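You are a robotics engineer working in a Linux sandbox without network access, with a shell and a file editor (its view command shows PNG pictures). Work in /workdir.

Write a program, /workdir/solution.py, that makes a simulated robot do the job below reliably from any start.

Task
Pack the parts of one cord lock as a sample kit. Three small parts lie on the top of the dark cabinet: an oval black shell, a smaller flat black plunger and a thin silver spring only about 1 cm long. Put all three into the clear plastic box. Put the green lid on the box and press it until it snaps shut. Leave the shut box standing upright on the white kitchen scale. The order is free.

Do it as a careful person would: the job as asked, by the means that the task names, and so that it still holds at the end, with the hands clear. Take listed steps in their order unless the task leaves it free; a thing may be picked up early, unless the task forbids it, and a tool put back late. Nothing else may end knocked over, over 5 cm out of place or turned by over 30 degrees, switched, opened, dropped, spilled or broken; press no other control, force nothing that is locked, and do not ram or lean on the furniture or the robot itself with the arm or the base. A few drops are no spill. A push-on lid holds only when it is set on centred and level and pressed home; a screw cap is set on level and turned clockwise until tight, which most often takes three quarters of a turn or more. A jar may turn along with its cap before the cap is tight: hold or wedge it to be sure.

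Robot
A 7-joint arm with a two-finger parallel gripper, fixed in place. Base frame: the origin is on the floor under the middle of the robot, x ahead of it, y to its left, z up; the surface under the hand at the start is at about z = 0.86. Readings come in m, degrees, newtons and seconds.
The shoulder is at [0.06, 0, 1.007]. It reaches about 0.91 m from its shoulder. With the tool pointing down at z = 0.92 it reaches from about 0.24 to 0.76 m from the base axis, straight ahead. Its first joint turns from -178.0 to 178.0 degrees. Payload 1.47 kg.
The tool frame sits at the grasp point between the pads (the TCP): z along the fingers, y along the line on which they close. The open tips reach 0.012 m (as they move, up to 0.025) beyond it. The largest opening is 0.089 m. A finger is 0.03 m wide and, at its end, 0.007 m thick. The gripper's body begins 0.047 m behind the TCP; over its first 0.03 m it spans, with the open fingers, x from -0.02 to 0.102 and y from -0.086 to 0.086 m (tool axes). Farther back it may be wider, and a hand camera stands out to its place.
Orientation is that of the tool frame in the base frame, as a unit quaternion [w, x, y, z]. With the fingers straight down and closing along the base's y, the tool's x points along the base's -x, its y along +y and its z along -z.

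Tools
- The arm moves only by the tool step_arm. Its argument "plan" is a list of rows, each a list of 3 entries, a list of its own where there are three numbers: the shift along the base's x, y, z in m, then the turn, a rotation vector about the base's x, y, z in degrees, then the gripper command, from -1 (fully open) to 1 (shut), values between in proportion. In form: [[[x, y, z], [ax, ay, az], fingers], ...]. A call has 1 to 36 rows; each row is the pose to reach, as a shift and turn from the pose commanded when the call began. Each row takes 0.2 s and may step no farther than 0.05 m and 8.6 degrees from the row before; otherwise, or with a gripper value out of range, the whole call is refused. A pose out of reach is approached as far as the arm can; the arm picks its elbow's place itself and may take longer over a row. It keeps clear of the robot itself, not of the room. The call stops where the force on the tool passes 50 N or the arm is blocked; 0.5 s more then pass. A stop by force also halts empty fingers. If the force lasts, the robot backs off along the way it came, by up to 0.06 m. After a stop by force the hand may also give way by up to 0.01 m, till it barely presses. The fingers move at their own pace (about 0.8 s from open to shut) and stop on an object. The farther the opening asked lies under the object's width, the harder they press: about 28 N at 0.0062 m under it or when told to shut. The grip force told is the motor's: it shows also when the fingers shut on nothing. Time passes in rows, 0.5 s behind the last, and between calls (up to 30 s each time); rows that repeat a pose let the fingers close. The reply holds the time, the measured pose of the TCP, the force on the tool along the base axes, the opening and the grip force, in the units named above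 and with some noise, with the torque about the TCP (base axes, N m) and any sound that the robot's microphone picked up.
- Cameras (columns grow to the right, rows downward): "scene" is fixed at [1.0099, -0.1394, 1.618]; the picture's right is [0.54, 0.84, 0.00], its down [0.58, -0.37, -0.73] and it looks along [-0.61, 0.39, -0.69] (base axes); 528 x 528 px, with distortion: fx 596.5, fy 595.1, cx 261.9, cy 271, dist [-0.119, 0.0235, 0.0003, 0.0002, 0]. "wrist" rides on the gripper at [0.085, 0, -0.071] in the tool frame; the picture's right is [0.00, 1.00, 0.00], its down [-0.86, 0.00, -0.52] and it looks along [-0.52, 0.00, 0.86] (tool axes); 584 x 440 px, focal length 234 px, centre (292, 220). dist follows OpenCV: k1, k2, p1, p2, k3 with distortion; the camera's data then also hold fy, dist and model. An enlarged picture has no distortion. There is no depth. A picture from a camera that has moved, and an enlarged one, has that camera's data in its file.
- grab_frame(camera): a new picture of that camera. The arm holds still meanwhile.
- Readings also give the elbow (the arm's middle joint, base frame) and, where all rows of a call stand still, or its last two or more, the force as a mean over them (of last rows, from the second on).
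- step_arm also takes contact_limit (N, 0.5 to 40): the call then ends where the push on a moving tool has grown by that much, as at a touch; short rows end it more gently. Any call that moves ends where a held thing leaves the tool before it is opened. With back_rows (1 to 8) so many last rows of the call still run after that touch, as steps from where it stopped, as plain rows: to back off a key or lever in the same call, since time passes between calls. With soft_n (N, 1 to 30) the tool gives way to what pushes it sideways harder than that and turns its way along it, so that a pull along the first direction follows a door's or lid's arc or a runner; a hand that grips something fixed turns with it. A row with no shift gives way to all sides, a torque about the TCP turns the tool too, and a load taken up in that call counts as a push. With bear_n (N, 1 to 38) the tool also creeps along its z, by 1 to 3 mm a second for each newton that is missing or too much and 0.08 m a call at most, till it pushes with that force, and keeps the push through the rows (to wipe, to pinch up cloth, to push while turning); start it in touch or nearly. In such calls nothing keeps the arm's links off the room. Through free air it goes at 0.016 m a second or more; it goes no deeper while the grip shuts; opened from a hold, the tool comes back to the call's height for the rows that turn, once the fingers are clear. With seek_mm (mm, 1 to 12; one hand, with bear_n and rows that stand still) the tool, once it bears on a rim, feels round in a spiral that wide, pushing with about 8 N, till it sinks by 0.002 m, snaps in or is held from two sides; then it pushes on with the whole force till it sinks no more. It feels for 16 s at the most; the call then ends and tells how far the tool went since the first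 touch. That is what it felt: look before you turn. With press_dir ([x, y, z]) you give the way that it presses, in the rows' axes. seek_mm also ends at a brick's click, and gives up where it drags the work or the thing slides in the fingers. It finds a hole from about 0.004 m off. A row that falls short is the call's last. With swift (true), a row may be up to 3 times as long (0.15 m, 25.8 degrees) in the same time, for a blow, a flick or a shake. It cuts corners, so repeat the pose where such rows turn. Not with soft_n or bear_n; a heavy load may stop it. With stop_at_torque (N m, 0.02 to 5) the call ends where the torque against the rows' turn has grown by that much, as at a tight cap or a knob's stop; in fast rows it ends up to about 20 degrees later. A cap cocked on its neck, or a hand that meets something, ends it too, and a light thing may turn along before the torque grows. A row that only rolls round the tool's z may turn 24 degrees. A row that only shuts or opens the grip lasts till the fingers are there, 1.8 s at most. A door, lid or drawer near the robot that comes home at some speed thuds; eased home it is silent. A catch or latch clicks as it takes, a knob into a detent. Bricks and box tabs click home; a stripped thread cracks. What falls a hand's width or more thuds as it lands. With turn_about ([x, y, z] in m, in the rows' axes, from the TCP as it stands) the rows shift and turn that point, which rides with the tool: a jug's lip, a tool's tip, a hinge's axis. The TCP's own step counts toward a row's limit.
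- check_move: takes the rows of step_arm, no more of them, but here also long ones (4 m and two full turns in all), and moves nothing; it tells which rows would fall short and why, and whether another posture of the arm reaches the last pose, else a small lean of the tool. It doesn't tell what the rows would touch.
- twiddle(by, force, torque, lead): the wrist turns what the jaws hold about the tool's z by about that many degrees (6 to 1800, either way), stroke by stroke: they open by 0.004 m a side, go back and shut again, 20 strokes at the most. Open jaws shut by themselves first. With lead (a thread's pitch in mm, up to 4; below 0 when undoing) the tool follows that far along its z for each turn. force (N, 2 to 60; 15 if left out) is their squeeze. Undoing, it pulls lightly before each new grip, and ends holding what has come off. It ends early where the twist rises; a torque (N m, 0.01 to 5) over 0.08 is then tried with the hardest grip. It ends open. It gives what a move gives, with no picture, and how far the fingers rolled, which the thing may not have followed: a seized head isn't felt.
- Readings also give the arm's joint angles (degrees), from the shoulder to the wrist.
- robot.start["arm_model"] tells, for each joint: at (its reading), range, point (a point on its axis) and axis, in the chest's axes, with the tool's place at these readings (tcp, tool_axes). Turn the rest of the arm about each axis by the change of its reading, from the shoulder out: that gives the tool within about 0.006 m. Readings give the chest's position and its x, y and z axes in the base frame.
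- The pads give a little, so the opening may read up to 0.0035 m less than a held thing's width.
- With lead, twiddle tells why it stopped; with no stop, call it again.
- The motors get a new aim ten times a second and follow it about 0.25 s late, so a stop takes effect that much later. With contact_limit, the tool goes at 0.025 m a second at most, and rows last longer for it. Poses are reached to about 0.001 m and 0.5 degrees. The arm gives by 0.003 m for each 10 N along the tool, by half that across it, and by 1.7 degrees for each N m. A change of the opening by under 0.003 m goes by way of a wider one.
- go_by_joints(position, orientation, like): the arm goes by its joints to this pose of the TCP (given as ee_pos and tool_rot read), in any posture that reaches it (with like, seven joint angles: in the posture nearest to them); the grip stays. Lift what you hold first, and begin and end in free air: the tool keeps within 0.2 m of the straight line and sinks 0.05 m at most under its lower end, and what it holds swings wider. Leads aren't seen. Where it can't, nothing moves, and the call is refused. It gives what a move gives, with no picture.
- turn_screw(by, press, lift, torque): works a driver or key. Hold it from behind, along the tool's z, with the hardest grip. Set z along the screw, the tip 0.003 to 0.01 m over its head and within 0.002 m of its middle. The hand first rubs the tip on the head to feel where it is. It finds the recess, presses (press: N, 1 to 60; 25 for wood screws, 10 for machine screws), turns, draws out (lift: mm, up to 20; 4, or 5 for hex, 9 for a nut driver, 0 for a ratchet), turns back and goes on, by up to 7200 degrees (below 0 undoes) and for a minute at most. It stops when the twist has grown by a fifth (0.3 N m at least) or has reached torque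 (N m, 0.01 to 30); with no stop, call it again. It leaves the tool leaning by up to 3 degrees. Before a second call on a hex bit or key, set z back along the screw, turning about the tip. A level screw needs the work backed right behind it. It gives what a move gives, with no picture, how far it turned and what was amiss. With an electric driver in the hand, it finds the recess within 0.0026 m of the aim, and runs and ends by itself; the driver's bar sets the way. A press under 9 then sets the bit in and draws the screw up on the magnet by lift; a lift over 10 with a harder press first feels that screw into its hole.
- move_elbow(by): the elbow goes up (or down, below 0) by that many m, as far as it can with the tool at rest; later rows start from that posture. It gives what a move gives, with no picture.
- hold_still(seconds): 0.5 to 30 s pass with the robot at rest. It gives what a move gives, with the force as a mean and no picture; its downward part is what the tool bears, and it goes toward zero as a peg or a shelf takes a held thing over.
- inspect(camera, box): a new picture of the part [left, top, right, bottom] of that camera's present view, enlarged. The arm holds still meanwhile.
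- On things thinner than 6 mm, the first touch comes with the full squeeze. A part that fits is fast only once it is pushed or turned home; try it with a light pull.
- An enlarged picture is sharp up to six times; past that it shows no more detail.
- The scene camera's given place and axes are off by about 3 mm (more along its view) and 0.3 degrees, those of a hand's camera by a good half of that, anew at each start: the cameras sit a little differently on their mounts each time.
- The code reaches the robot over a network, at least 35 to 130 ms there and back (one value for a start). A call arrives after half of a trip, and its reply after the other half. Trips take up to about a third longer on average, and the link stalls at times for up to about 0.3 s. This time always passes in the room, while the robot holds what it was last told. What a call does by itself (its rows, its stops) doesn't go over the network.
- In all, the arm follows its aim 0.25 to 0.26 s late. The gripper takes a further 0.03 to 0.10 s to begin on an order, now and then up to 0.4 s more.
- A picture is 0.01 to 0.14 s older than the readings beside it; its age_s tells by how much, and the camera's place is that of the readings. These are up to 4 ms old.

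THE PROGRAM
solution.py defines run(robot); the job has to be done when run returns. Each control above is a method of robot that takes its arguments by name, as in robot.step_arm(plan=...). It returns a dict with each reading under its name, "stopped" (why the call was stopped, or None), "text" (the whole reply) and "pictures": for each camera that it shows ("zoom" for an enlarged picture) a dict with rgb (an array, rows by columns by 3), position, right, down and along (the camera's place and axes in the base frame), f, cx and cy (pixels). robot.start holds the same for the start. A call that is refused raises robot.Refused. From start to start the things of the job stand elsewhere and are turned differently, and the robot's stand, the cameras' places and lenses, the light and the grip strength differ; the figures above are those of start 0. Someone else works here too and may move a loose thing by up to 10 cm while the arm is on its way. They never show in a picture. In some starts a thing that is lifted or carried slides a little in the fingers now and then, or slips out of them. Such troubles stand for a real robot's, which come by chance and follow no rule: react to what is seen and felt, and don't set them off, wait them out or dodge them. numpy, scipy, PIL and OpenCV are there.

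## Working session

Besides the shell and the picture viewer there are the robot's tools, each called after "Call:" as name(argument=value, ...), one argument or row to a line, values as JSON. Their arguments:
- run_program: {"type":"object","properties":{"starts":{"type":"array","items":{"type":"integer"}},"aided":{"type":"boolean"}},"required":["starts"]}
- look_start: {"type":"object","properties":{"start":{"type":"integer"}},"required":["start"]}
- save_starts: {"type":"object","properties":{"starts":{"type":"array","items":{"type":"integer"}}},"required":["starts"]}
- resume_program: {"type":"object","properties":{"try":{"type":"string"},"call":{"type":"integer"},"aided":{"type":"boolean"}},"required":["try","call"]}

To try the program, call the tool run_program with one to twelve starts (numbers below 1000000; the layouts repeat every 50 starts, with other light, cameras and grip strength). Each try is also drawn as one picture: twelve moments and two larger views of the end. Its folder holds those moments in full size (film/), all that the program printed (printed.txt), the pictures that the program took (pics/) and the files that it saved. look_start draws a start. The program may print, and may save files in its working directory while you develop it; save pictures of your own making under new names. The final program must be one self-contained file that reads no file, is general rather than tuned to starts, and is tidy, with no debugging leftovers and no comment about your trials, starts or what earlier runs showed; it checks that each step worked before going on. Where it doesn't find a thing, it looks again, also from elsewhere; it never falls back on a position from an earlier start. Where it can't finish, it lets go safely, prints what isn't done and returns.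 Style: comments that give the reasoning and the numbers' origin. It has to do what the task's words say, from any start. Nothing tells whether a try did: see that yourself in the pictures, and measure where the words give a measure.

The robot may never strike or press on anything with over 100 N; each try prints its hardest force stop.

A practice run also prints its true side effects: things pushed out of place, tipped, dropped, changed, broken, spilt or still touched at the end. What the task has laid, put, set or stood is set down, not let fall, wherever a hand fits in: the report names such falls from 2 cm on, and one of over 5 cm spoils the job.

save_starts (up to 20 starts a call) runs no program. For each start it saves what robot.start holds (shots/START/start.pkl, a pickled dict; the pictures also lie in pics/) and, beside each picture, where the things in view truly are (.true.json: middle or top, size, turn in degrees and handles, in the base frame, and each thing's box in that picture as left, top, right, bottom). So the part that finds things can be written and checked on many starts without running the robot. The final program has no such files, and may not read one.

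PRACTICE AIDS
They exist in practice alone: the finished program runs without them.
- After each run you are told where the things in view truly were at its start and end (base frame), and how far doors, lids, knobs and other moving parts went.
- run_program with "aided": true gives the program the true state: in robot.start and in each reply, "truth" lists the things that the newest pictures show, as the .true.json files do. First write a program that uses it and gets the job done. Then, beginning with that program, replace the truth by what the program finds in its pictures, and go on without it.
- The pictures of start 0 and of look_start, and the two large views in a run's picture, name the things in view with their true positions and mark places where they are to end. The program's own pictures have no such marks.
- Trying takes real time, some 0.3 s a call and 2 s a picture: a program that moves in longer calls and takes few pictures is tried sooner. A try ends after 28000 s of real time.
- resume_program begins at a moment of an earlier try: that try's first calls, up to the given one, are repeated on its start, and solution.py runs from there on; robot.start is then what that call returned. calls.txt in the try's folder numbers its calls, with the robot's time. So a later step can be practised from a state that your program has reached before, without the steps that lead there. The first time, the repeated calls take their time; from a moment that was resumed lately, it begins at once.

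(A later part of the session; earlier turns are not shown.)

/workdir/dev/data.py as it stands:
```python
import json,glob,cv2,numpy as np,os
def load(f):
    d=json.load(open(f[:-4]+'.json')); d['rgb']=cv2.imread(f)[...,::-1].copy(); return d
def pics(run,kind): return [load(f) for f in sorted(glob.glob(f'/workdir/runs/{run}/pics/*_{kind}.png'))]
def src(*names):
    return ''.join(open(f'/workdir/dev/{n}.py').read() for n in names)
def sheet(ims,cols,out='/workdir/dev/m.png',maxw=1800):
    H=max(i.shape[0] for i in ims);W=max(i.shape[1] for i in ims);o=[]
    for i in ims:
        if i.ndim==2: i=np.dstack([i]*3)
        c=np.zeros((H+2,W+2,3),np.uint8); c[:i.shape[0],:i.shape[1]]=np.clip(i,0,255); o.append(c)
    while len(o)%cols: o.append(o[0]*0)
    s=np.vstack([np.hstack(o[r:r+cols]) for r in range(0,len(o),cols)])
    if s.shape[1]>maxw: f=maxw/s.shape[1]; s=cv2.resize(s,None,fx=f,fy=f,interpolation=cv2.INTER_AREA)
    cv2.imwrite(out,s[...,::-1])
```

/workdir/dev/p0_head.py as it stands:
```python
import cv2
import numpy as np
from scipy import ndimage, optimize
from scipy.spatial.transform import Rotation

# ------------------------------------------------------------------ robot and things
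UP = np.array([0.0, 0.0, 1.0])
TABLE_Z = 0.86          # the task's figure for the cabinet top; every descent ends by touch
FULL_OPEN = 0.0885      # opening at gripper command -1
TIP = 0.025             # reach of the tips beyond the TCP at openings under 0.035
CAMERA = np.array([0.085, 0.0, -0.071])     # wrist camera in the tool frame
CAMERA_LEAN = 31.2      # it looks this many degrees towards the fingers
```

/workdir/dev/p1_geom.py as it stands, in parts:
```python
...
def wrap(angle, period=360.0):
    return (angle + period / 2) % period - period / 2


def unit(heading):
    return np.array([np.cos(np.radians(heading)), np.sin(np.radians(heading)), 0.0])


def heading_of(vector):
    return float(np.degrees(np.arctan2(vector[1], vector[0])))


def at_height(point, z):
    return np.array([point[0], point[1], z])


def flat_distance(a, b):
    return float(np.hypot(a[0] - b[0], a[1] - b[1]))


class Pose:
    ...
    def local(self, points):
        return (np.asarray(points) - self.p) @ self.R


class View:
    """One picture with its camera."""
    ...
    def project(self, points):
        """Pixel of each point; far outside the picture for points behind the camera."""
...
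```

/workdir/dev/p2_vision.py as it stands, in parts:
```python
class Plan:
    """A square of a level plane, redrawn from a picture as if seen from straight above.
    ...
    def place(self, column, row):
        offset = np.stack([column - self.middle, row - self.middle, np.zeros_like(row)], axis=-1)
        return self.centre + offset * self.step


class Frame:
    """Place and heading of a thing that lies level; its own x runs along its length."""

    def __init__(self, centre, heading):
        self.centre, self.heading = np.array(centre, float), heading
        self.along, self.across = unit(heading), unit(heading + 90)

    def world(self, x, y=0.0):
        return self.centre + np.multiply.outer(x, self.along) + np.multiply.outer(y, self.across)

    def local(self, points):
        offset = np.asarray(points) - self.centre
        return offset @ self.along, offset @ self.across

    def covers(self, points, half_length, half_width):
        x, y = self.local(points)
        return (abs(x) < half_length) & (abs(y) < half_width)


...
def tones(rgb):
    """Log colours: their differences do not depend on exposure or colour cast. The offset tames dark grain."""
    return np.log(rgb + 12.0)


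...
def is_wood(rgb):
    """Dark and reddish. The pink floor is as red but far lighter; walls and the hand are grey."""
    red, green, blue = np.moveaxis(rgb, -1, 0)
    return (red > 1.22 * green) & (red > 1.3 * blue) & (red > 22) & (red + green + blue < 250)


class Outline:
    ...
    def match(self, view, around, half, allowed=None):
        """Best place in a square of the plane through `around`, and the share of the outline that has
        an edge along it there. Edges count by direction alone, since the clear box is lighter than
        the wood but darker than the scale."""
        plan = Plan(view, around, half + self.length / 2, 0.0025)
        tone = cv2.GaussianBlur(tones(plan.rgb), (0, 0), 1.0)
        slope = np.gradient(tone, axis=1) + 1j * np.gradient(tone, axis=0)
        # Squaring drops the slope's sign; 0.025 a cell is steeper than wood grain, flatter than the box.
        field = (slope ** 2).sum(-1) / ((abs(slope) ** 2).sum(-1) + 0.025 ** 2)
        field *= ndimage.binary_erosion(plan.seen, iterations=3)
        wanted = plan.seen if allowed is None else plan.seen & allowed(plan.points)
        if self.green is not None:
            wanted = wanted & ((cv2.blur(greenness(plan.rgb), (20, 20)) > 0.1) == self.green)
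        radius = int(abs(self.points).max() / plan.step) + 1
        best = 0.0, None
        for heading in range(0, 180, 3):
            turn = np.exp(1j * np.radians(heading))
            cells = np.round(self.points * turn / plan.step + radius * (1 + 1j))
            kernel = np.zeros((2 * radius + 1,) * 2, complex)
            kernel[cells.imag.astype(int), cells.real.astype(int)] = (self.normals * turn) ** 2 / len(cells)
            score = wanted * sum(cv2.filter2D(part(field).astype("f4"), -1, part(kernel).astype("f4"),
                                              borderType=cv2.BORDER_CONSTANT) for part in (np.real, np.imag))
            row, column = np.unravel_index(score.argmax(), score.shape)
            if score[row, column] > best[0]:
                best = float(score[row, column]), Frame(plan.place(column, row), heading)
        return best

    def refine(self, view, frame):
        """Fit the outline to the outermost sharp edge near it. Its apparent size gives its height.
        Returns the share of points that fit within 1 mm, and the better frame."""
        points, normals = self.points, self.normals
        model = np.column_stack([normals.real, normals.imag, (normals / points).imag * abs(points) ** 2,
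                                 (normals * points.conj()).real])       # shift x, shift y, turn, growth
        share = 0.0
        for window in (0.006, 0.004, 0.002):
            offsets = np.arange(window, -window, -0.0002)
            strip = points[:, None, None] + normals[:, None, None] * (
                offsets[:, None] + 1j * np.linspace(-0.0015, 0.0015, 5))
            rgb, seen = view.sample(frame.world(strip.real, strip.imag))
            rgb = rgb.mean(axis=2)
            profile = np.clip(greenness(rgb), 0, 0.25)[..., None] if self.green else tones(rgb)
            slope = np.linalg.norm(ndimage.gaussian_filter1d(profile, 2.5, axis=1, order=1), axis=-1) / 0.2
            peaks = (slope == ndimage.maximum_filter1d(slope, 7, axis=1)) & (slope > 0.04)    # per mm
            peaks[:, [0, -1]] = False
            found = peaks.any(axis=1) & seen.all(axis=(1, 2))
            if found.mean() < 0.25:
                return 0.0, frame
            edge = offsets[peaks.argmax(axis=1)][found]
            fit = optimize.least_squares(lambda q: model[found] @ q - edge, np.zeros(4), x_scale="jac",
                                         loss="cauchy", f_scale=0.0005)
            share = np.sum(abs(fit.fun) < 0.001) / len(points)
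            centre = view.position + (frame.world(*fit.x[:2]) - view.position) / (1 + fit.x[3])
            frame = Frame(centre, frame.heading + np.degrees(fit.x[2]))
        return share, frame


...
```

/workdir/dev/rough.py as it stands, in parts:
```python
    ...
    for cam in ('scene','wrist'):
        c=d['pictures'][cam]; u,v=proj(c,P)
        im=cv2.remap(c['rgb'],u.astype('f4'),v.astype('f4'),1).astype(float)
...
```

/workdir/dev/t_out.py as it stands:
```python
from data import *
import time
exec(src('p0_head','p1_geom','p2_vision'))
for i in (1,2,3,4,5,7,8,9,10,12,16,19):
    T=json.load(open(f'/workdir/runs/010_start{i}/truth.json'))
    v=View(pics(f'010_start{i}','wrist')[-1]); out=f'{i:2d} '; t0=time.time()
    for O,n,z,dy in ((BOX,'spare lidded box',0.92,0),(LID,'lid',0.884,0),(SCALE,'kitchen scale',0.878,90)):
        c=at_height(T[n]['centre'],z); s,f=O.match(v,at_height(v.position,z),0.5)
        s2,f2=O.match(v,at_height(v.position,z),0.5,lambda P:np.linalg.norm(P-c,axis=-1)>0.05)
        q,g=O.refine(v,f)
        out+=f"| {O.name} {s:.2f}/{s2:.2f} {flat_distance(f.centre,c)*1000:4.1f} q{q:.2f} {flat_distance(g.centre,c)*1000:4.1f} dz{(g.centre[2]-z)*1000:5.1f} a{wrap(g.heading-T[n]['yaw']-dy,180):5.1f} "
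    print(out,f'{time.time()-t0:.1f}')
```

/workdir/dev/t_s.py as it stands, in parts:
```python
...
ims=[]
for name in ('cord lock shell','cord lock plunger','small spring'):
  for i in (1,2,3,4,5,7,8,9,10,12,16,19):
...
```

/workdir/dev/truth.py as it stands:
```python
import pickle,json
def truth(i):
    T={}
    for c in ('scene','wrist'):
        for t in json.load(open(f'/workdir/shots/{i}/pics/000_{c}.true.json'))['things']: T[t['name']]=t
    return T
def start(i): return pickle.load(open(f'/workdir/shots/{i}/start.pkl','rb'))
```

```bash
cd /workdir/dev; python - <<'E'
from truth import *
import numpy as np
R=[]
for i in range(40):
    T=truth(i); r=lambda p:np.hypot(p[0]-0.06,p[1])
    B=T.get('spare lidded box'); S=T['kitchen scale pan']; a=np.radians(S['yaw'])
    g=lambda n:(f"{r(T[n]['centre']):.2f}" if n in T else ' -  ')
    tcp=np.array(S['top'][:2])-0.071*np.array([-np.sin(a),np.cos(a)])
    az=np.degrees(np.arctan2(B['centre'][1],B['centre'][0]-0.06))
    print(i,g('cord lock shell'),g('cord lock plunger'),'box',g('spare lidded box'),f"{abs((B['yaw']-az+90)%180-90):3.0f}",'lid',g('lid'),f"pan {r(S['top']):.3f} {r(tcp):.3f}",end=' | ' if i%2==0 else '\n')
E
```

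```text
0 0.33 0.51 box 0.62  59 lid 0.43 pan 0.670 0.599 | 1 0.52 0.54 box 0.72   1 lid  -   pan 0.604 0.546
2 0.70 0.40 box 0.83  69 lid  -   pan 0.648 0.589 | 3 0.54 0.59 box 0.63  83 lid 0.40 pan 0.678 0.608
4 0.75 0.50 box 0.81   1 lid  -   pan 0.639 0.578 | 5 0.48 0.56 box 0.70  83 lid 0.36 pan 0.728 0.664
6 0.50 0.44 box 0.69  69 lid  -   pan 0.599 0.533 | 7 0.31 0.38 box 0.65  83 lid 0.31 pan 0.633 0.566
8 0.57 0.43 box 0.77  25 lid 0.64 pan 0.651 0.587 | 9 0.47  -   box 0.64  44 lid 0.56 pan 0.549 0.484
10 0.52 0.41 box 0.77  64 lid 0.57 pan 0.557 0.493 | 11 0.43 0.54 box 0.66  57 lid  -   pan 0.618 0.554
12 0.45 0.50 box 0.68  87 lid 0.31 pan 0.736 0.680 | 13 0.54 0.36 box 0.67  27 lid  -   pan 0.718 0.653
14 0.41 0.42 box 0.83  25 lid  -   pan 0.633 0.573 | 15 0.51 0.51 box 0.81  51 lid 0.71 pan 0.696 0.635
16 0.38 0.38 box 0.65  14 lid 0.40 pan 0.680 0.610 | 17 0.37 0.42 box 0.63  34 lid 0.42 pan 0.673 0.603
18 0.55 0.50 box 0.78  74 lid 0.62 pan 0.678 0.611 | 19 0.41 0.44 box 0.64  34 lid 0.29 pan 0.678 0.617
20 0.52 0.30 box 0.66  68 lid  -   pan 0.599 0.536 | 21 0.38 0.30 box 0.73  31 lid  -   pan 0.609 0.546
22 0.81 0.43 box 0.80   9 lid  -   pan 0.652 0.593 | 23 0.43 0.52 box 0.63  74 lid 0.42 pan 0.672 0.601
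24 0.57 0.32 box 0.72   5 lid 0.37 pan 0.695 0.628 | 25 0.79 0.44 box 0.78  40 lid  -   pan 0.696 0.631
26 0.43 0.45 box 0.77  39 lid 0.59 pan 0.603 0.538 | 27 0.50 0.40 box 0.48  42 lid 0.58 pan 0.596 0.530
28 0.51 0.34 box 0.72   1 lid 0.56 pan 0.549 0.484 | 29 0.40 0.39 box 0.60  66 lid 0.43 pan 0.669 0.599
30 0.70 0.46 box 0.71  86 lid  -   pan 0.625 0.559 | 31 0.34 0.52 box 0.64  57 lid 0.42 pan 0.671 0.601
32 0.51 0.62 box 0.71  20 lid  -   pan 0.610 0.552 | 33 0.48 0.46 box 0.70  61 lid  -   pan 0.604 0.539
34 0.67 0.40 box 0.80  41 lid  -   pan 0.652 0.592 | 35 0.39 0.61 box 0.45  56 lid  -   pan 0.553 0.488
36 0.37 0.35 box 0.63  78 lid  -   pan 0.639 0.584 | 37 0.54  -   box 0.77   3 lid  -   pan 0.676 0.615
38 0.49 0.39 box 0.72  41 lid 0.65 pan 0.629 0.567 | 39 0.37 0.29 box 0.66  56 lid 0.30 pan 0.637 0.571
```

```bash
cd /workdir/dev; cat > t_part.py <<'E'
from data import *
exec(src('p0_head','p1_geom','p2_vision'))
import json
ims=[];rows=[[],[],[],[],[],[]]
for k,name in enumerate(('cord lock shell','cord lock plunger','small spring')):
  for i in (1,3,4,5,8,10,12,16,19):
    T=json.load(open(f'/workdir/runs/010_start{i}/truth.json')); best=None
    if name not in T: rows[2*k].append(np.zeros((9,9)));rows[2*k+1].append(np.zeros((9,9))); continue
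    c=np.array(T[name]['centre'])
    for p in pics(f'010_start{i}','zoom'):
        v=View(p); u,w=v.project(c); m=min(u,w,v.width-u,v.height-w)
        if best is None or m>best[0]: best=(m,v)
    P=Plan(best[1],c,0.04,0.0005)
    tone=cv2.GaussianBlur(tones(P.rgb),(0,0),1.0); lum=tone.mean(-1)
    g=np.hypot(*np.gradient(lum))/0.5
    red=tone[...,0]-tone[...,2]; red=cv2.GaussianBlur(red,(0,0),1)
    bg=cv2.medianBlur(np.clip(red*128+64,0,255).astype('u1'),81)/128-0.5
    print(name[-7:],i,f'gmed {np.median(g):.3f} g99 {np.percentile(g[:40],99):.3f} bg {np.median(bg):.2f} part {np.median(red[77:84,77:84]):.2f} dev99 {np.percentile((bg-red)[:40],99):.2f}')
    cut=lambda a:cv2.resize(np.clip(a[32:-32,32:-32],0,255).astype('u1'),None,fx=2,fy=2,interpolation=0)
    rows[2*k].append(cut(g*1000)); rows[2*k+1].append(cut((bg-red)*500+30))
sheet(sum(rows,[]),9)
E
python t_part.py
```

```text
k shell 1 gmed 0.007 g99 0.014 bg 0.45 part 0.13 dev99 0.03
k shell 3 gmed 0.011 g99 0.020 bg 0.46 part 0.19 dev99 0.09
k shell 4 gmed 0.010 g99 0.347 bg 0.49 part 0.15 dev99 0.05
k shell 5 gmed 0.008 g99 0.017 bg 0.50 part 0.24 dev99 0.04
k shell 8 gmed 0.009 g99 0.022 bg 0.54 part 0.22 dev99 0.05
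k shell 10 gmed 0.009 g99 0.037 bg 0.43 part 0.22 dev99 0.02
k shell 12 gmed 0.009 g99 0.025 bg 0.45 part 0.35 dev99 0.08
k shell 16 gmed 0.013 g99 0.129 bg 0.42 part 0.21 dev99 0.15
k shell 19 gmed 0.012 g99 0.059 bg 0.50 part 0.35 dev99 0.03
plunger 1 gmed 0.007 g99 0.023 bg 0.48 part 0.20 dev99 0.03
plunger 3 gmed 0.008 g99 0.025 bg 0.47 part 0.30 dev99 0.04
plunger 4 gmed 0.007 g99 0.015 bg 0.39 part 0.18 dev99 0.06
plunger 5 gmed 0.011 g99 0.023 bg 0.61 part 0.30 dev99 0.08
plunger 8 gmed 0.007 g99 0.497 bg 0.35 part 0.12 dev99 0.25
plunger 10 gmed 0.008 g99 0.260 bg 0.34 part 0.13 dev99 0.12
plunger 12 gmed 0.009 g99 0.025 bg 0.41 part 0.07 dev99 0.04
plunger 16 gmed 0.010 g99 0.788 bg 0.39 part 0.19 dev99 0.28
plunger 19 gmed 0.008 g99 0.023 bg 0.35 part 0.09 dev99 0.04
 spring 3 gmed 0.007 g99 0.019 bg 0.43 part 0.20 dev99 0.06
 spring 5 gmed 0.007 g99 0.019 bg 0.55 part 0.47 dev99 0.04
 spring 8 gmed 0.007 g99 0.250 bg 0.50 part 0.34 dev99 0.26
 spring 10 gmed 0.008 g99 0.448 bg 0.41 part 0.47 dev99 0.20
 spring 12 gmed 0.009 g99 0.041 bg 0.39 part -0.04 dev99 0.03
 spring 16 gmed 0.008 g99 0.054 bg 0.55 part 0.20 dev99 0.05
 spring 19 gmed 0.007 g99 0.189 bg 0.42 part 0.07 dev99 0.27
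```

View /workdir/dev/m.png

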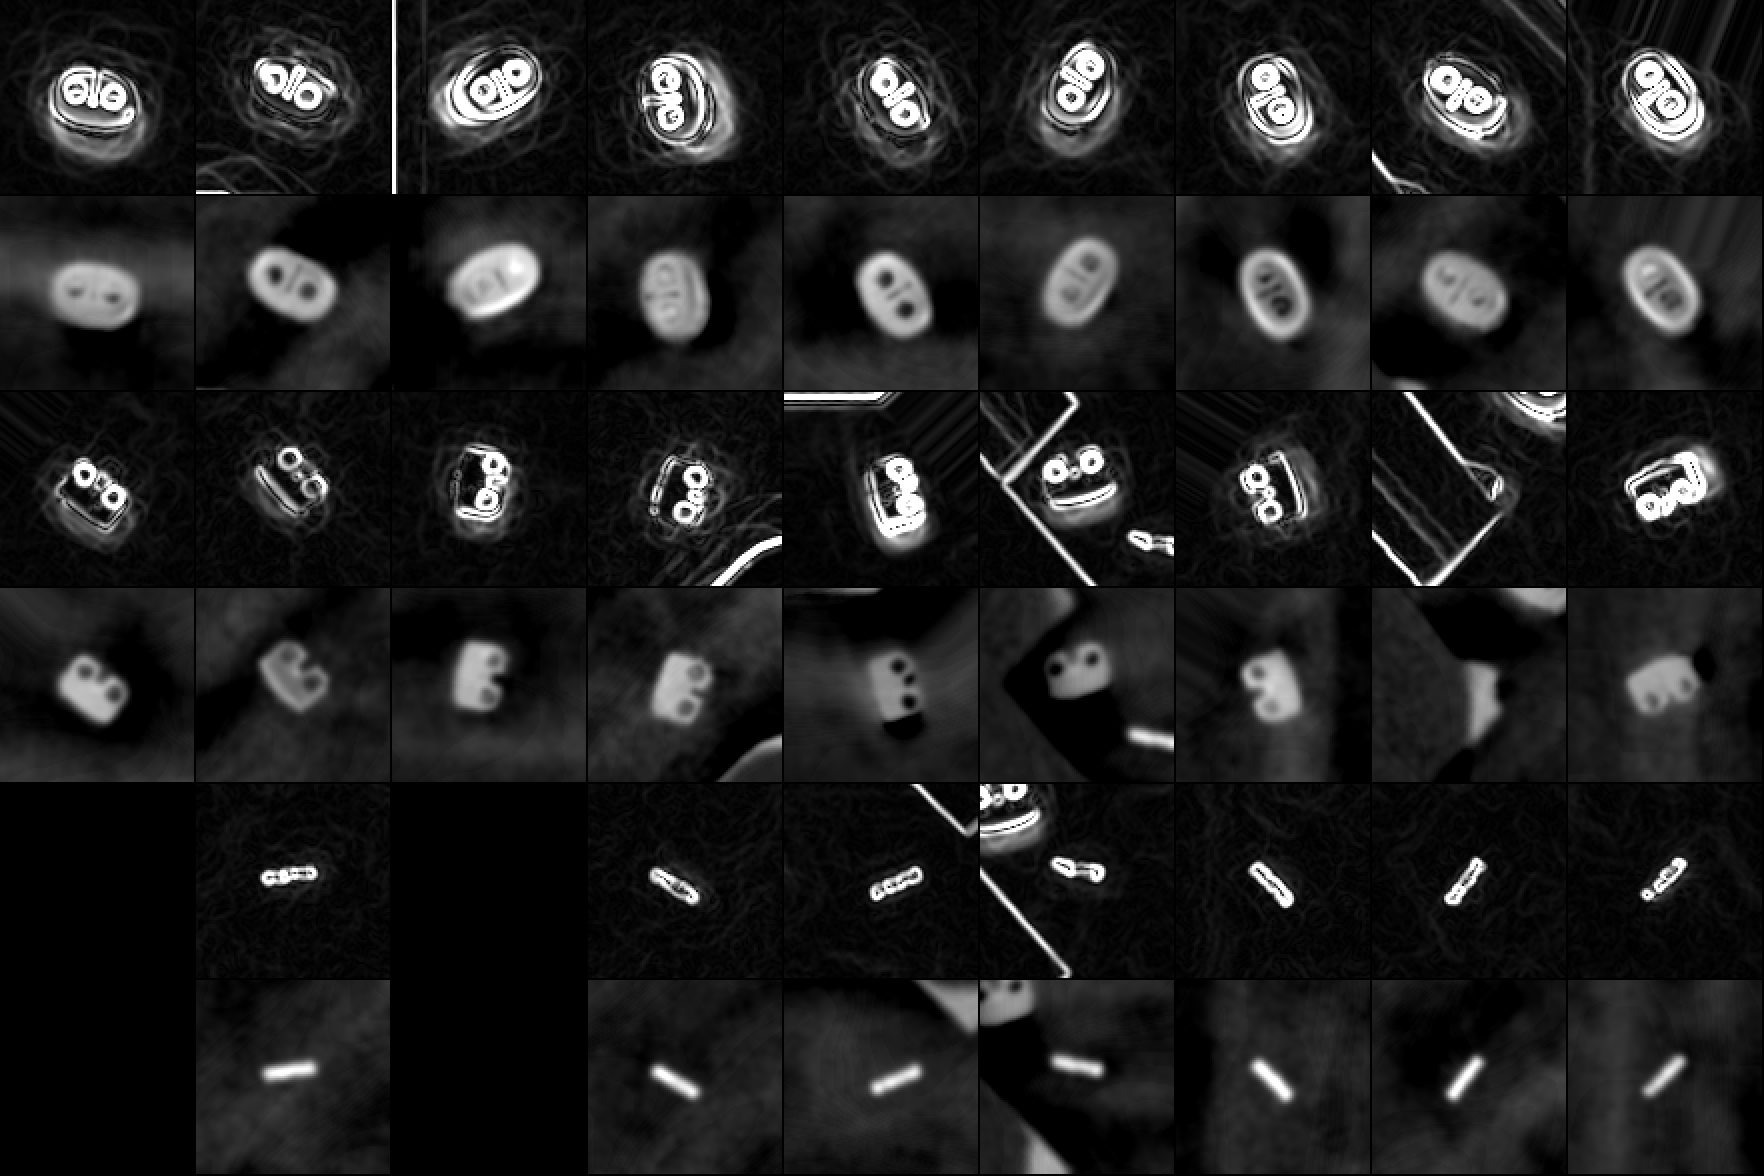

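```bash
cd /workdir/dev; cat > p3_parts.py <<'E'


# ------------------------------------------------------------------ seeing the small parts
PART_HEIGHT = {"shell": 0.007, "plunger": 0.004, "spring": 0.003}


class Part(Frame):
    def __init__(self, centre, heading, length, width):
        super().__init__(centre, heading)
        self.length, self.width = length, width
        # Shell 22 x 15 mm, plunger 16 x 12 mm, spring 12 x 3 mm; blur adds about 1 mm.
        self.kind = "shell" if length > 0.0195 else "plunger" if width > 0.0062 else "spring"


def find_parts(view, around, half):
    """Small sharp things on a plain ground in the plane through `around`. All three are greyer
    than the wood, which their shadows are not; on a light ground the black ones are far darker."""
    plan = Plan(view, around, half, 0.0005)
    tone = cv2.GaussianBlur(tones(plan.rgb), (0, 0), 1.0)
    light, red = tone.mean(axis=-1), cv2.GaussianBlur(tone[..., 0] - tone[..., 2], (0, 0), 0.7)
    sharpness = np.hypot(*np.gradient(light)) / 0.5     # per mm: 0.02 on wood, over 0.2 on a part

    def ground(channel):        # the median over 40 mm, twice the largest part
        coarse = cv2.resize(channel, None, fx=0.2, fy=0.2, interpolation=cv2.INTER_AREA)
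        return cv2.resize(ndimage.median_filter(coarse, 17), channel.shape[::-1])

    odd = (ground(red) - red > 0.11) | (ground(light) - light > 0.75)
    odd = ndimage.binary_fill_holes(ndimage.binary_closing(odd, iterations=2))
    labels, _ = ndimage.label(ndimage.binary_opening(odd))
    parts = []
    for label, (rows, columns) in enumerate(ndimage.find_objects(labels), 1):
        if min(rows.start, columns.start) < 8:
            continue
        window = np.s_[rows.start - 8:rows.stop + 8, columns.start - 8:columns.stop + 8]
        blob = labels[window] == label
        if not 60 < blob.sum() < 1700 or not plan.seen[window].all():       # 15 to 425 square mm
            continue
        distance = ndimage.distance_transform_edt(~blob)
        ring = (distance > 3) & (distance < 8)
        ring_red, ring_light = red[window][ring], light[window][ring]
        mixed = (abs(ring_red - np.median(ring_red)) > 0.13) | (abs(ring_light - np.median(ring_light)) > 0.6)
        if mixed.mean() > 0.25 or np.percentile(sharpness[window][blob], 85) < 0.1:
            continue        # a corner of something large, or a soft stain
        cells = np.argwhere(blob)[:, ::-1]
        axes = np.linalg.eigh(np.cov(cells.T))[1]
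        width, length = (np.ptp(cells @ axes, axis=0) + 1) * plan.step
        if 0.008 < length < 0.028 and width < 0.021:
            column, row = cells.mean(axis=0) + (columns.start - 8, rows.start - 8)
            parts.append(Part(plan.place(column, row), heading_of(axes[:, 1]), length, width))
    return parts
E
cat > t_part.py <<'E'
from data import *
import time
exec(src('p0_head','p1_geom','p2_vision','p3_parts'))
ims=[]
for i in (1,2,3,4,5,7,8,9,10,12,16,19):
    T=json.load(open(f'/workdir/runs/010_start{i}/truth.json')); out=f'{i}: '
    S=Frame(T['kitchen scale pan']['top'],T['kitchen scale pan']['yaw']); t0=time.time()
    for p in pics(f'010_start{i}','zoom'):
        v=View(p); ray=v.axes.T@[(292-v.cx)/v.f,(220-v.cy)/v.f,1]; c=v.position+ray*(0.863-v.position[2])/ray[2]
        for q in find_parts(v,c,0.22):
            x,y=S.local(q.centre)
            if not(-0.21<x<0.85 and -0.44<y<0.135): continue
            d,n=min((flat_distance(q.centre,T[n]['centre']),n) for n in T if 'cord' in n or 'spring' in n)
            if d<0.01: out+=f"[{q.kind[:3]}{'' if q.kind in n else '!!'} {q.length*1000:.0f}x{q.width*1000:.1f} e{d*1000:.1f} a{wrap(q.heading-T[n]['yaw'],180):.0f}] "
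            else:
                out+=f"<FALSE {q.kind[:3]} {x:.2f},{y:.2f}> "; ims.append(cv2.resize(Plan(v,q.centre,0.03,0.0005).rgb*1.5,None,fx=1,fy=1))
    print(out,f'{time.time()-t0:.0f}s')
if ims: sheet(ims,14)
E
python t_part.py
```

```text
1: [plu 17x12.9 e1.8 a4] <FALSE plu 0.05,-0.10> <FALSE spr -0.02,-0.35> <FALSE she -0.08,-0.32> <FALSE spr -0.05,-0.32> <FALSE plu 0.00,-0.10> <FALSE plu -0.02,-0.10>  5s
2: <FALSE spr 0.40,-0.09> <FALSE spr 0.32,-0.10> [she 24x16.8 e4.5 a2] <FALSE plu 0.05,-0.10> <FALSE plu 0.00,-0.10> [spr 14x5.5 e2.5 a-89] <FALSE spr -0.06,-0.39> <FALSE spr -0.14,-0.33> <FALSE she -0.16,-0.28>  5s
3: <FALSE plu -0.01,-0.10> [plu 17x13.1 e1.8 a-3] [she 24x15.3 e2.1 a0] <FALSE plu 0.05,-0.11> [spr 15x5.2 e1.6 a-88] <FALSE spr 0.15,-0.35> <FALSE spr 0.09,-0.38>  5s
4: <FALSE plu 0.05,-0.10> <FALSE she 0.28,-0.40> [she 26x17.4 e3.3 a-2] <FALSE spr -0.02,-0.39> <FALSE she -0.09,-0.36> <FALSE spr -0.12,-0.33> [plu 18x12.7 e3.1 a5]  5s
5: [plu 18x13.4 e1.3 a4] <FALSE plu 0.05,-0.10> <FALSE plu 0.00,-0.10> [she 24x19.0 e1.9 a-25] [spr 14x4.6 e1.4 a90] <FALSE spr 0.30,-0.23>  5s
7: <FALSE plu -0.02,-0.10> [spr 14x5.0 e2.1 a-89] <FALSE plu 0.05,-0.10> <FALSE plu 0.00,-0.10> <FALSE spr 0.30,-0.23> <FALSE plu 0.24,-0.37> [she 24x16.7 e2.0 a-6]  5s
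8: [she 23x15.9 e3.3 a2] <FALSE plu 0.01,-0.10> <FALSE plu 0.06,-0.10> <FALSE spr -0.03,-0.41> <FALSE spr 0.00,-0.40> <FALSE spr 0.03,-0.39> <FALSE spr -0.07,-0.30> [spr 15x4.8 e4.3 a89]  5s
9: <FALSE spr 0.02,-0.37> [she 23x17.7 e0.7 a-3] <FALSE plu -0.08,-0.27> <FALSE plu 0.00,-0.10>  5s
10: [she 24x16.0 e2.9 a-2] <FALSE spr 0.02,-0.37> [plu 16x14.6 e3.5 a-26] [spr 14x4.4 e2.3 a-90] <FALSE plu 0.00,-0.11>  5s
12: <FALSE plu 0.05,-0.10> [spr 14x5.1 e0.5 a-90] <FALSE plu 0.00,-0.10> <FALSE plu -0.02,-0.10> <FALSE spr -0.06,-0.38> [she 24x16.3 e0.6 a3]  5s
16: <FALSE plu -0.02,-0.10> <FALSE plu 0.05,-0.10> <FALSE spr 0.20,-0.38> [she 23x16.4 e1.3 a2] [spr 13x4.6 e1.4 a90]  5s
19: <FALSE plu 0.05,-0.10> <FALSE plu 0.01,-0.10> <FALSE plu -0.01,-0.10> [she!! 20x14.2 e1.1 a-0] <FALSE spr 0.18,-0.39> [spr 14x4.0 e0.6 a-90]  4s
```

View /workdir/dev/m.png

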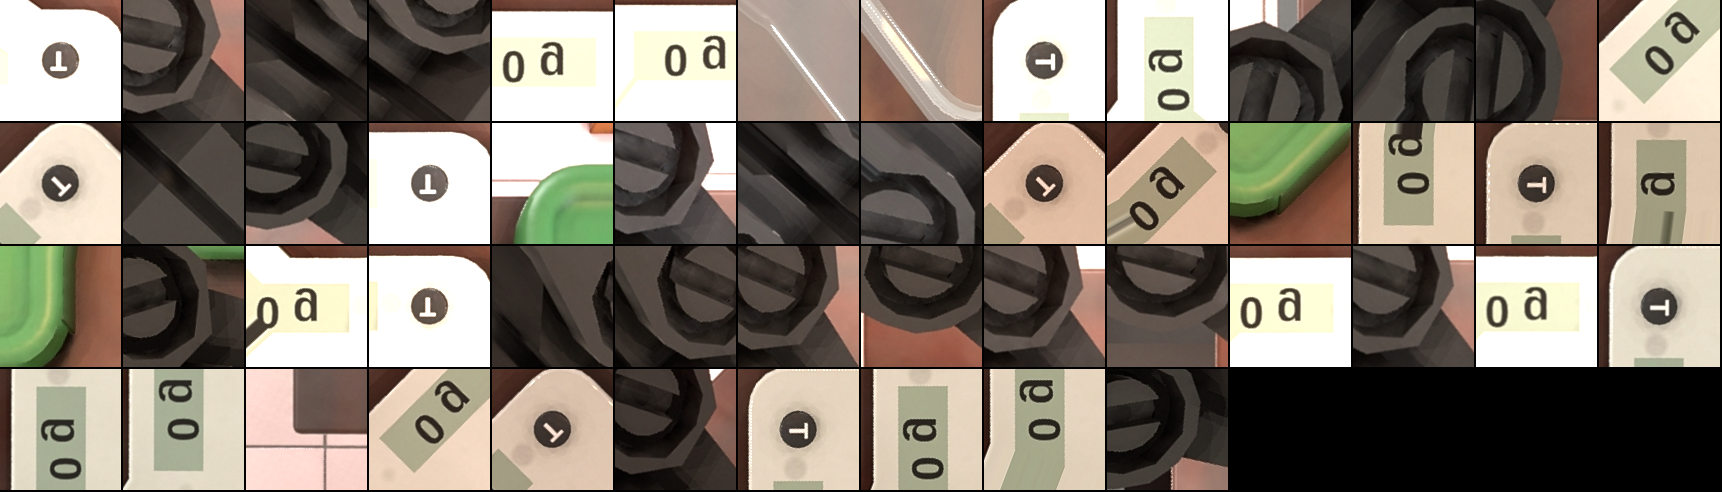

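```bash
cd /workdir/dev; cat > t_miss.py <<'E'
from data import *
s=src('p0_head','p1_geom','p2_vision','p3_parts').replace("        if mixed.mean()","        print('   blob',blob.sum(),mixed.mean().round(2),np.percentile(sharpness[window][blob],85).round(2))\n        if mixed.mean()").replace("    labels, _ =","    DBG.append((plan.rgb,odd))\n    labels, _ =")
DBG=[];exec(s); ims=[]
for i,name in ((1,'cord lock shell'),(8,'cord lock plunger'),(12,'cord lock plunger'),(19,'cord lock shell'),(5,'cord lock shell'),(10,'cord lock plunger')):
    T=json.load(open(f'/workdir/runs/010_start{i}/truth.json')); c=np.array(T[name]['centre']); best=None
    for p in pics(f'010_start{i}','zoom'):
        v=View(p); u,w=v.project(c); m=min(u,w,v.width-u,v.height-w)
        if best is None or m>best[0]: best=(m,v)
    print(i,name,best[0],[(q.kind,q.length,q.width) for q in find_parts(best[1],c,0.04)])
    ims+= [DBG[-1][0]*1.5,DBG[-1][1]*255]
sheet(ims,6)
E
python t_miss.py
```

```text
   blob 1388 0.22 0.35
1 cord lock shell 64.19797627177672 []
8 cord lock plunger 24.77248932252519 []
12 cord lock plunger 24.645893216193656 []
19 cord lock shell 20.59681644981913 []
   blob 1351 0.01 0.44
5 cord lock shell 91.19192083671595 [('shell', np.float64(0.02388314682281778), np.float64(0.018834264126138537))]
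   blob 90 0.4 0.03
   blob 603 0.14 0.4
   blob 189 0.0 0.34
   blob 213 0.41 0.07
10 cord lock plunger 152.79512020562356 [('plunger', np.float64(0.016113126569492316), np.float64(0.014574388532917593)), ('spring', np.float64(0.01355879557570477), np.float64(0.004412397750933779))]
```

View /workdir/dev/m.png

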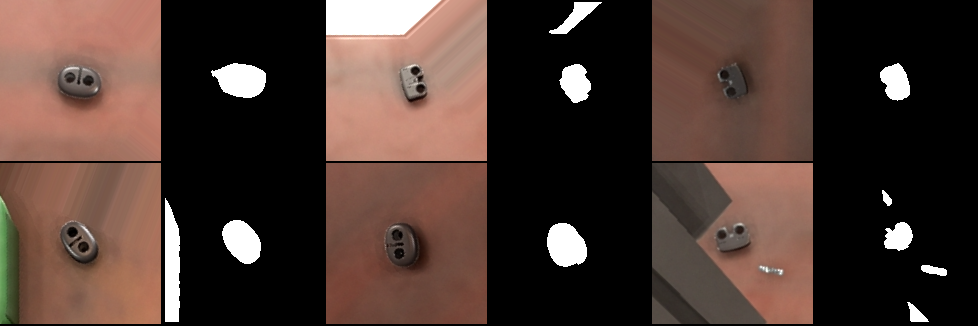

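```bash
cd /workdir/dev; python - <<'E'
s=open('p3_parts.py').read()
s=s.replace('def find_parts(view, around, half):','def find_parts(view, around, half, on_wood):')
s=s.replace('''    odd = (ground(red) - red > 0.11) | (ground(light) - light > 0.75)
''','''    contrast = ground(red) - red
    if not on_wood:
        contrast = np.maximum(contrast, 0.35 * (ground(light) - light))
    # Cutting at half the local peak keeps grey streaks of the grain from joining a part.
    odd = contrast > np.clip(0.5 * ndimage.maximum_filter(contrast, 41), 0.1, 0.17)
''').replace('length > 0.0195','length > 0.0205')
open('p3_parts.py','w').write(s)
s=open('p2_vision.py').read()
a=s.index("        radius = int(abs(self.points)"); b=s.index("            row, column = np.unravel")
s=s[:a]+'''        size = [fft.next_fast_len(len(field) + 60)] * 2      # padded, so that the outline cannot wrap round
        spectrum = fft.fft2(field.astype("c8"), size)
        best = 0.0, None
        for heading in range(0, 180, 3):
            turn = np.exp(1j * np.radians(heading))
            cells = np.round(self.points * turn / plan.step)
            kernel = np.zeros(size, "c8")
            kernel[cells.imag.astype(int), cells.real.astype(int)] = (self.normals * turn) ** 2 / len(cells)
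            score = wanted * fft.ifft2(spectrum * fft.fft2(kernel).conj()).real[:len(field), :len(field)]
'''+s[b:]
s=s.replace('''            slope = np.linalg.norm(ndimage.gaussian_filter1d(profile, 2.5, axis=1, order=1), axis=-1) / 0.2
            peaks = (slope == ndimage.maximum_filter1d(slope, 7, axis=1)) & (slope > 0.04)    # per mm
''','''            slope = np.linalg.norm(ndimage.gaussian_filter1d(profile, 2.5, axis=1, order=1), axis=-1) / 0.2
            peaks = (slope == ndimage.maximum_filter1d(slope, 15, axis=1)) & (slope > 0.04)    # per mm
''')
s+='''

def find_cabinet(views):
    """The rectangle round the largest patch of wood at the cabinet's height: its frame, with
    `across` pointing away from the robot, its half length and its half depth."""
    plans = [Plan(view, at_height(SHOULDER, TABLE_Z), 1.2, 0.005) for view in views]
    wood = np.any([is_wood(plan.rgb) & plan.seen for plan in plans], axis=0)
    labels, count = ndimage.label(ndimage.binary_opening(wood, iterations=4))
    if count == 0:
        return None
    points = plans[0].points[labels == np.bincount(labels[labels > 0]).argmax()]
    centre, size, angle = cv2.minAreaRect(points[:, :2].astype("f4"))
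    heading = angle if size[0] > size[1] else angle + 90
    if unit(heading + 90) @ (at_height(centre, 0) - SHOULDER) < 0:
        heading += 180
    return Frame(at_height(centre, TABLE_Z), heading), max(size) / 2, min(size) / 2
'''
open('p2_vision.py','w').write(s)
s=open('p0_head.py').read()
s=s.replace('import ndimage, optimize','import fft, ndimage, optimize').replace("TABLE_Z =","SHOULDER = np.array([0.06, 0.0, 1.007])\nTABLE_Z =",1)
open('p0_head.py','w').write(s)
E
sed -i 's/find_parts(v,c,0.22)/find_parts(v,c,0.22,True)/' t_part.py; python t_part.py | sed 's/<FALSE[^>]*> //g'
cat > t_cab.py <<'E'
from data import *
from truth import *
exec(src('p0_head','p1_geom','p2_vision'))
def rep(S,c):
    if c is None: return 'none'
    f,a,b=c; x,y=S.local(f.centre); return f'ang {wrap(f.heading-S.heading):6.1f} x {x-a:.2f}..{x+a:.2f} y {y-b:.3f}..{y+b:.3f} az {wrap(heading_of(f.centre-SHOULDER)-heading_of(S.world(0.15,-0.15)-SHOULDER)):.0f}'
for i in range(40):
    T=truth(i); S=Frame(T['kitchen scale pan']['top'],T['kitchen scale pan']['yaw']); d=start(i)
    out=f"{i} "+rep(S,find_cabinet([View(p) for p in d['pictures'].values()]))
    if os.path.exists(f'../runs/010_start{i}'): out+=' | '+rep(S,find_cabinet([View(pics(f'010_start{i}','wrist')[-1])]))
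    print(out)
E
python t_cab.py
```

```text
1: [plu 17x13.7 e2.3 a16] [she 23x16.0 e0.5 a1]  4s
2: [she 23x16.1 e4.5 a1] [spr 14x4.4 e2.5 a-90]  3s
3: [plu 18x13.3 e1.4 a-10] [she 23x14.7 e2.2 a0] [spr 14x4.4 e1.6 a-88]  3s
4: [she 24x16.4 e3.6 a0] [plu 17x11.5 e3.6 a8]  4s
5: [plu 17x12.8 e1.3 a2] [she 21x15.8 e2.7 a-7] [spr 14x4.0 e1.4 a90]  4s
7: [spr 13x4.5 e2.2 a-89] [she 23x15.6 e1.5 a3]  4s
8: [she 22x15.2 e3.3 a1] [spr 14x4.1 e4.3 a89]  4s
9: [she 22x16.1 e0.6 a-1]  4s
10: [she 23x15.3 e2.8 a-3] [plu 15x13.3 e4.0 a-30] [spr 13x3.7 e2.3 a-90]  3s
12: [spr 13x4.1 e0.4 a89] [she 23x15.5 e0.4 a4]  3s
16: [she 22x15.6 e1.4 a1] [spr 13x3.9 e1.4 a89]  4s
19: [plu 17x13.2 e0.7 a1] [spr 13x3.4 e0.6 a90]  4s
0 ang    0.0 x -0.21..0.71 y -0.485..0.141 az -11
1 ang    0.5 x -0.27..0.73 y -0.400..0.155 az -2 | ang    0.5 x -0.18..0.72 y -0.386..0.143 az -4
2 ang    0.0 x -0.37..0.73 y -0.403..0.127 az -1 | ang    0.0 x -0.19..0.70 y -0.388..0.142 az -4
3 ang    0.0 x -0.23..0.77 y -0.436..0.144 az -13 | ang    0.0 x -0.15..0.75 y -0.390..0.134 az -15
4 ang    0.5 x -0.38..0.76 y -0.531..0.140 az -6 | ang    0.0 x -0.16..0.71 y -0.388..0.137 az -5
5 ang   36.1 x -0.29..0.98 y -0.640..0.545 az -21 | ang    0.0 x -0.19..0.77 y -0.390..0.148 az -15
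6 ang   -1.0 x -0.27..0.53 y -0.447..0.142 az 1
7 ang    0.7 x -0.23..0.76 y -0.533..0.158 az -15 | ang    0.0 x -0.18..0.73 y -0.393..0.142 az -15
8 ang    0.0 x -0.10..0.69 y -0.507..0.093 az -12 | ang  -42.2 x -0.07..0.67 y -0.537..0.050 az -15
9 ang    0.5 x -0.08..0.85 y -0.487..0.140 az -16 | ang   -0.9 x -0.06..0.74 y -0.387..0.141 az -10
10 ang    6.2 x -0.12..0.81 y -0.432..0.163 az -10 | ang    0.0 x -0.08..0.75 y -0.388..0.132 az -9
11 ang   13.7 x -0.18..0.78 y -0.505..0.175 az -10
12 ang   11.0 x -0.23..0.83 y -0.485..0.157 az -15 | ang    0.5 x -0.06..0.85 y -0.366..0.135 az -28
13 ang    0.0 x -0.21..0.70 y -0.485..0.137 az -10
14 ang    0.0 x -0.21..0.63 y -0.466..0.089 az -6
15 ang    1.1 x -0.21..0.68 y -0.412..0.143 az -4
16 ang   -0.0 x -0.15..0.78 y -0.517..0.137 az -19 | ang    0.0 x -0.14..0.75 y -0.390..0.141 az -16
17 ang    0.0 x -0.19..0.73 y -0.394..0.147 az -12
18 ang -131.3 x -0.22..0.76 y -0.461..0.116 az -9
19 ang    0.6 x -0.28..0.75 y -0.409..0.131 az -10 | ang    0.0 x -0.17..0.74 y -0.393..0.132 az -16
20 ang   11.1 x -0.35..0.51 y -0.481..0.116 az 3
21 ang   29.9 x -0.25..0.76 y -0.603..0.196 az -10
22 ang    1.1 x -0.27..0.55 y -0.410..0.133 az 2
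23 ang    0.0 x -0.19..0.65 y -0.471..0.141 az -9
24 ang    0.0 x -0.19..0.73 y -0.397..0.140 az -13
25 ang    6.3 x -0.32..0.84 y -0.483..0.102 az -9
26 ang    0.0 x -0.09..0.75 y -0.473..0.142 az -12
27 ang    1.0 x -0.14..0.86 y -0.517..0.137 az -16
28 ang    0.0 x -0.24..0.84 y -0.393..0.137 az -8
29 ang    0.7 x -0.21..0.71 y -0.439..0.149 az -10
30 ang    0.0 x -0.35..0.80 y -0.604..0.151 az -11
31 ang    0.0 x -0.27..0.72 y -0.503..0.141 az -9
32 ang    0.0 x -0.22..0.59 y -0.403..0.152 az -0
33 ang    0.9 x -0.35..0.50 y -0.412..0.143 az 7
34 ang    0.0 x -0.20..0.65 y -0.523..0.137 az -7
35 ang   11.9 x -0.29..0.66 y -0.461..0.151 az -3
36 ang    0.7 x -0.47..0.68 y -0.669..0.152 az -7
37 ang    0.0 x -0.11..0.74 y -0.606..0.098 az -15
38 ang    0.0 x -0.30..0.77 y -0.438..0.137 az -5
39 ang    0.0 x -0.17..0.75 y -0.538..0.132 az -19
```

```bash
cd /workdir/dev; cat > t_s.py <<'E'
from data import *
exec(src('p0_head','p1_geom','p2_vision'))
ims=[]
for i in (8,12,5):
    v=View(pics(f'010_start{i}','wrist')[-1]); p=Plan(v,[0.5,0.3,0.86],0.75,0.005)
    ims+=[p.rgb*p.seen[...,None]*1.3,ndimage.binary_opening(is_wood(p.rgb)&p.seen,iterations=4)*255]
sheet(ims,6)
E
python t_s.py
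```

```text
(no output)
```

View /workdir/dev/m.png

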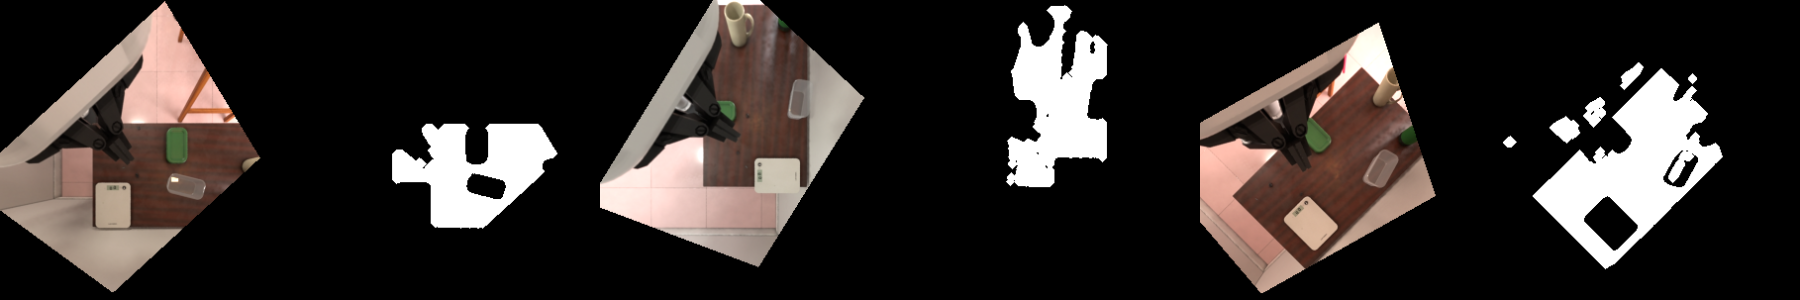

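```bash
cd /workdir/dev; python - <<'E'
s=open('p2_vision.py').read()
s=s[:s.index('def find_cabinet')]+'''def largest_wood(views):
    """Points of the largest patch of wood at the cabinet's height, and those on its border."""
    plans = [Plan(view, at_height(SHOULDER, TABLE_Z), 1.2, 0.005) for view in views]
    wood = np.any([is_wood(plan.rgb) & plan.seen for plan in plans], axis=0)
    seen = ndimage.binary_erosion(np.any([plan.seen for plan in plans], axis=0), iterations=3)
    labels, _ = ndimage.label(ndimage.binary_opening(wood, iterations=4))
    patch = labels == np.bincount(labels[labels > 0], minlength=2)[1:].argmax() + 1
    return plans[0].points[patch], plans[0].points[patch & ~ndimage.binary_erosion(patch) & seen]


def find_cabinet(view):
    """The cabinet's top, with `across` pointing at the wall behind it. Its front and back edges
    are the longest straight borders of the wood. None unless they lie a cabinet's depth apart."""
    points, border = largest_wood([view])
    if len(border) < 100:
        return None

    def counts(offsets):        # border points in each centimetre, from -2 m on
        return np.bincount(((offsets + 2) / 0.01).astype(int))

    heading = max(np.arange(0, 180, 0.5), key=lambda h: np.sum(counts(border @ unit(h + 90)) ** 2))
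    if unit(heading + 90) @ (points.mean(axis=0) - SHOULDER) < 0:
        heading += 180
    axes = Frame([0, 0, TABLE_Z], heading)
    (x, y), edges = axes.local(points), axes.local(border)[1]
    front, back = (counts(edges[side * (edges - y.mean()) > 0.1]) for side in (-1, 1))
    if min(front.max(initial=0), back.max(initial=0)) < 20:
        return None
    front, back = front.argmax() * 0.01 - 1.995, back.argmax() * 0.01 - 1.995
    centre = axes.world((x.min() + x.max()) / 2, (front + back) / 2)
    return Frame(centre, heading, np.ptp(x), back - front) if 0.35 < back - front < 0.7 else None
'''
s=s.replace('''    """Place and heading of a thing that lies level; its own x runs along its length."""

    def __init__(self, centre, heading):
        self.centre, self.heading = np.array(centre, float), heading
''','''    """The top of a thing that lies level; its own x runs along its length."""

    def __init__(self, centre, heading, length=0.0, width=0.0):
        self.centre, self.heading, self.length, self.width = np.array(centre, float), heading, length, width
''').replace('''    def covers(self, points, half_length, half_width):
        x, y = self.local(points)
        return (abs(x) < half_length) & (abs(y) < half_width)
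''','''    def moved(self, centre, heading):
        return Frame(centre, heading, self.length, self.width)

    def covers(self, points, margin=0.0):
        x, y = self.local(points)
        return (abs(x) < self.length / 2 + margin) & (abs(y) < self.width / 2 + margin)
''').replace("Frame(plan.place(column, row), heading)","Frame(plan.place(column, row), heading, self.length, self.width)").replace("frame = Frame(centre, frame.heading + np.degrees(fit.x[2]))","frame = frame.moved(centre, frame.heading + np.degrees(fit.x[2]))")
open('p2_vision.py','w').write(s)
s=open('p3_parts.py').read()
s=s.replace('''        super().__init__(centre, heading)
        self.length, self.width = length, width
''','''        super().__init__(centre, heading, length, width)
''')
open('p3_parts.py','w').write(s)
E
cat > t_cab.py <<'E'
from data import *
from truth import *
exec(src('p0_head','p1_geom','p2_vision'))
az=[]
for i in range(40):
    T=truth(i); S=Frame(T['kitchen scale pan']['top'],T['kitchen scale pan']['yaw']); d=start(i)
    P,_=largest_wood([View(p) for p in d['pictures'].values()]); P=P[np.linalg.norm(P-SHOULDER,axis=1)<0.85]
    x,y=S.local(P.mean(0)); az.append(f"{x:.2f},{y:.2f}")
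    if os.path.exists(f'../runs/010_start{i}'):
        f=find_cabinet(View(pics(f'010_start{i}','wrist')[-1]))
        if f is None: print(i,None); continue
        x,y=S.local(f.centre); print(i,f'ang {wrap(f.heading-S.heading):6.1f} x {x-f.length/2:.2f}..{x+f.length/2:.2f} y {y-f.width/2:.3f}..{y+f.width/2:.3f}')
print(az)
E
python t_cab.py; python t_out.py | cut -c1-200 | head -4
```

```text
1 ang    0.0 x -0.18..0.72 y -0.383..0.137
2 ang    0.0 x -0.19..0.70 y -0.383..0.147
3 ang    0.5 x -0.15..0.75 y -0.391..0.129
4 ang    0.0 x -0.16..0.71 y -0.383..0.137
5 ang    0.0 x -0.19..0.77 y -0.383..0.147
7 ang    0.5 x -0.19..0.73 y -0.382..0.138
8 ang    0.0 x -0.10..0.72 y -0.422..0.098
9 ang    0.0 x -0.06..0.74 y -0.383..0.137
10 ang    0.0 x -0.08..0.75 y -0.383..0.137
12 ang    0.0 x -0.06..0.85 y -0.323..0.137
16 ang    0.0 x -0.14..0.75 y -0.383..0.137
19 ang    0.0 x -0.17..0.74 y -0.383..0.137
['0.20,-0.16', '0.10,-0.15', '0.01,-0.17', '0.26,-0.15', '0.08,-0.22', '0.30,-0.19', '0.12,-0.16', '0.22,-0.17', '0.18,-0.24', '0.25,-0.18', '0.21,-0.19', '0.18,-0.23', '0.30,-0.17', '0.22,-0.17', '0.14,-0.22', '0.07,-0.20', '0.28,-0.17', '0.22,-0.15', '0.18,-0.27', '0.25,-0.14', '0.10,-0.19', '0.16,-0.28', '0.08,-0.20', '0.20,-0.16', '0.27,-0.15', '0.11,-0.25', '0.20,-0.20', '0.22,-0.20', '0.21,-0.16', '0.19,-0.14', '0.14,-0.21', '0.21,-0.18', '0.07,-0.15', '0.13,-0.16', '0.08,-0.22', '0.18,-0.16', '0.04,-0.28', '0.17,-0.35', '0.14,-0.23', '0.21,-0.16']
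 1 | box 0.98/0.85  1.8 q1.00  2.9 dz  3.7 a  0.4 | lid 0.95/0.42  4.3 q0.74  8.0 dz 12.7 a  0.2 | scale 0.99/0.59  1.9 q0.99  1.8 dz  6.6 a  0.1  3.8
 2 | box 0.90/0.71  4.4 q0.86  3.5 dz  9.6 a -0.2 | lid 0.95/0.36  5.3 q0.65  5.2 dz  2.5 a  0.0 | scale 0.99/0.57  6.5 q1.00  4.0 dz  9.2 a -0.0  3.7
 3 | box 0.98/0.61  0.9 q0.89  4.3 dz  6.2 a  0.2 | lid 0.93/0.37  1.2 q0.81  5.4 dz  6.5 a  0.5 | scale 1.00/0.65  1.6 q0.94  3.1 dz  2.9 a -0.1  3.8
 4 | box 0.69/0.68  1.9 q0.68  9.3 dz 12.1 a  0.3 | lid 0.94/0.36  1.7 q0.62  1.8 dz  2.8 a -0.1 | scale 0.99/0.78  2.2 q1.00  1.9 dz  8.0 a -0.2  3.9
```

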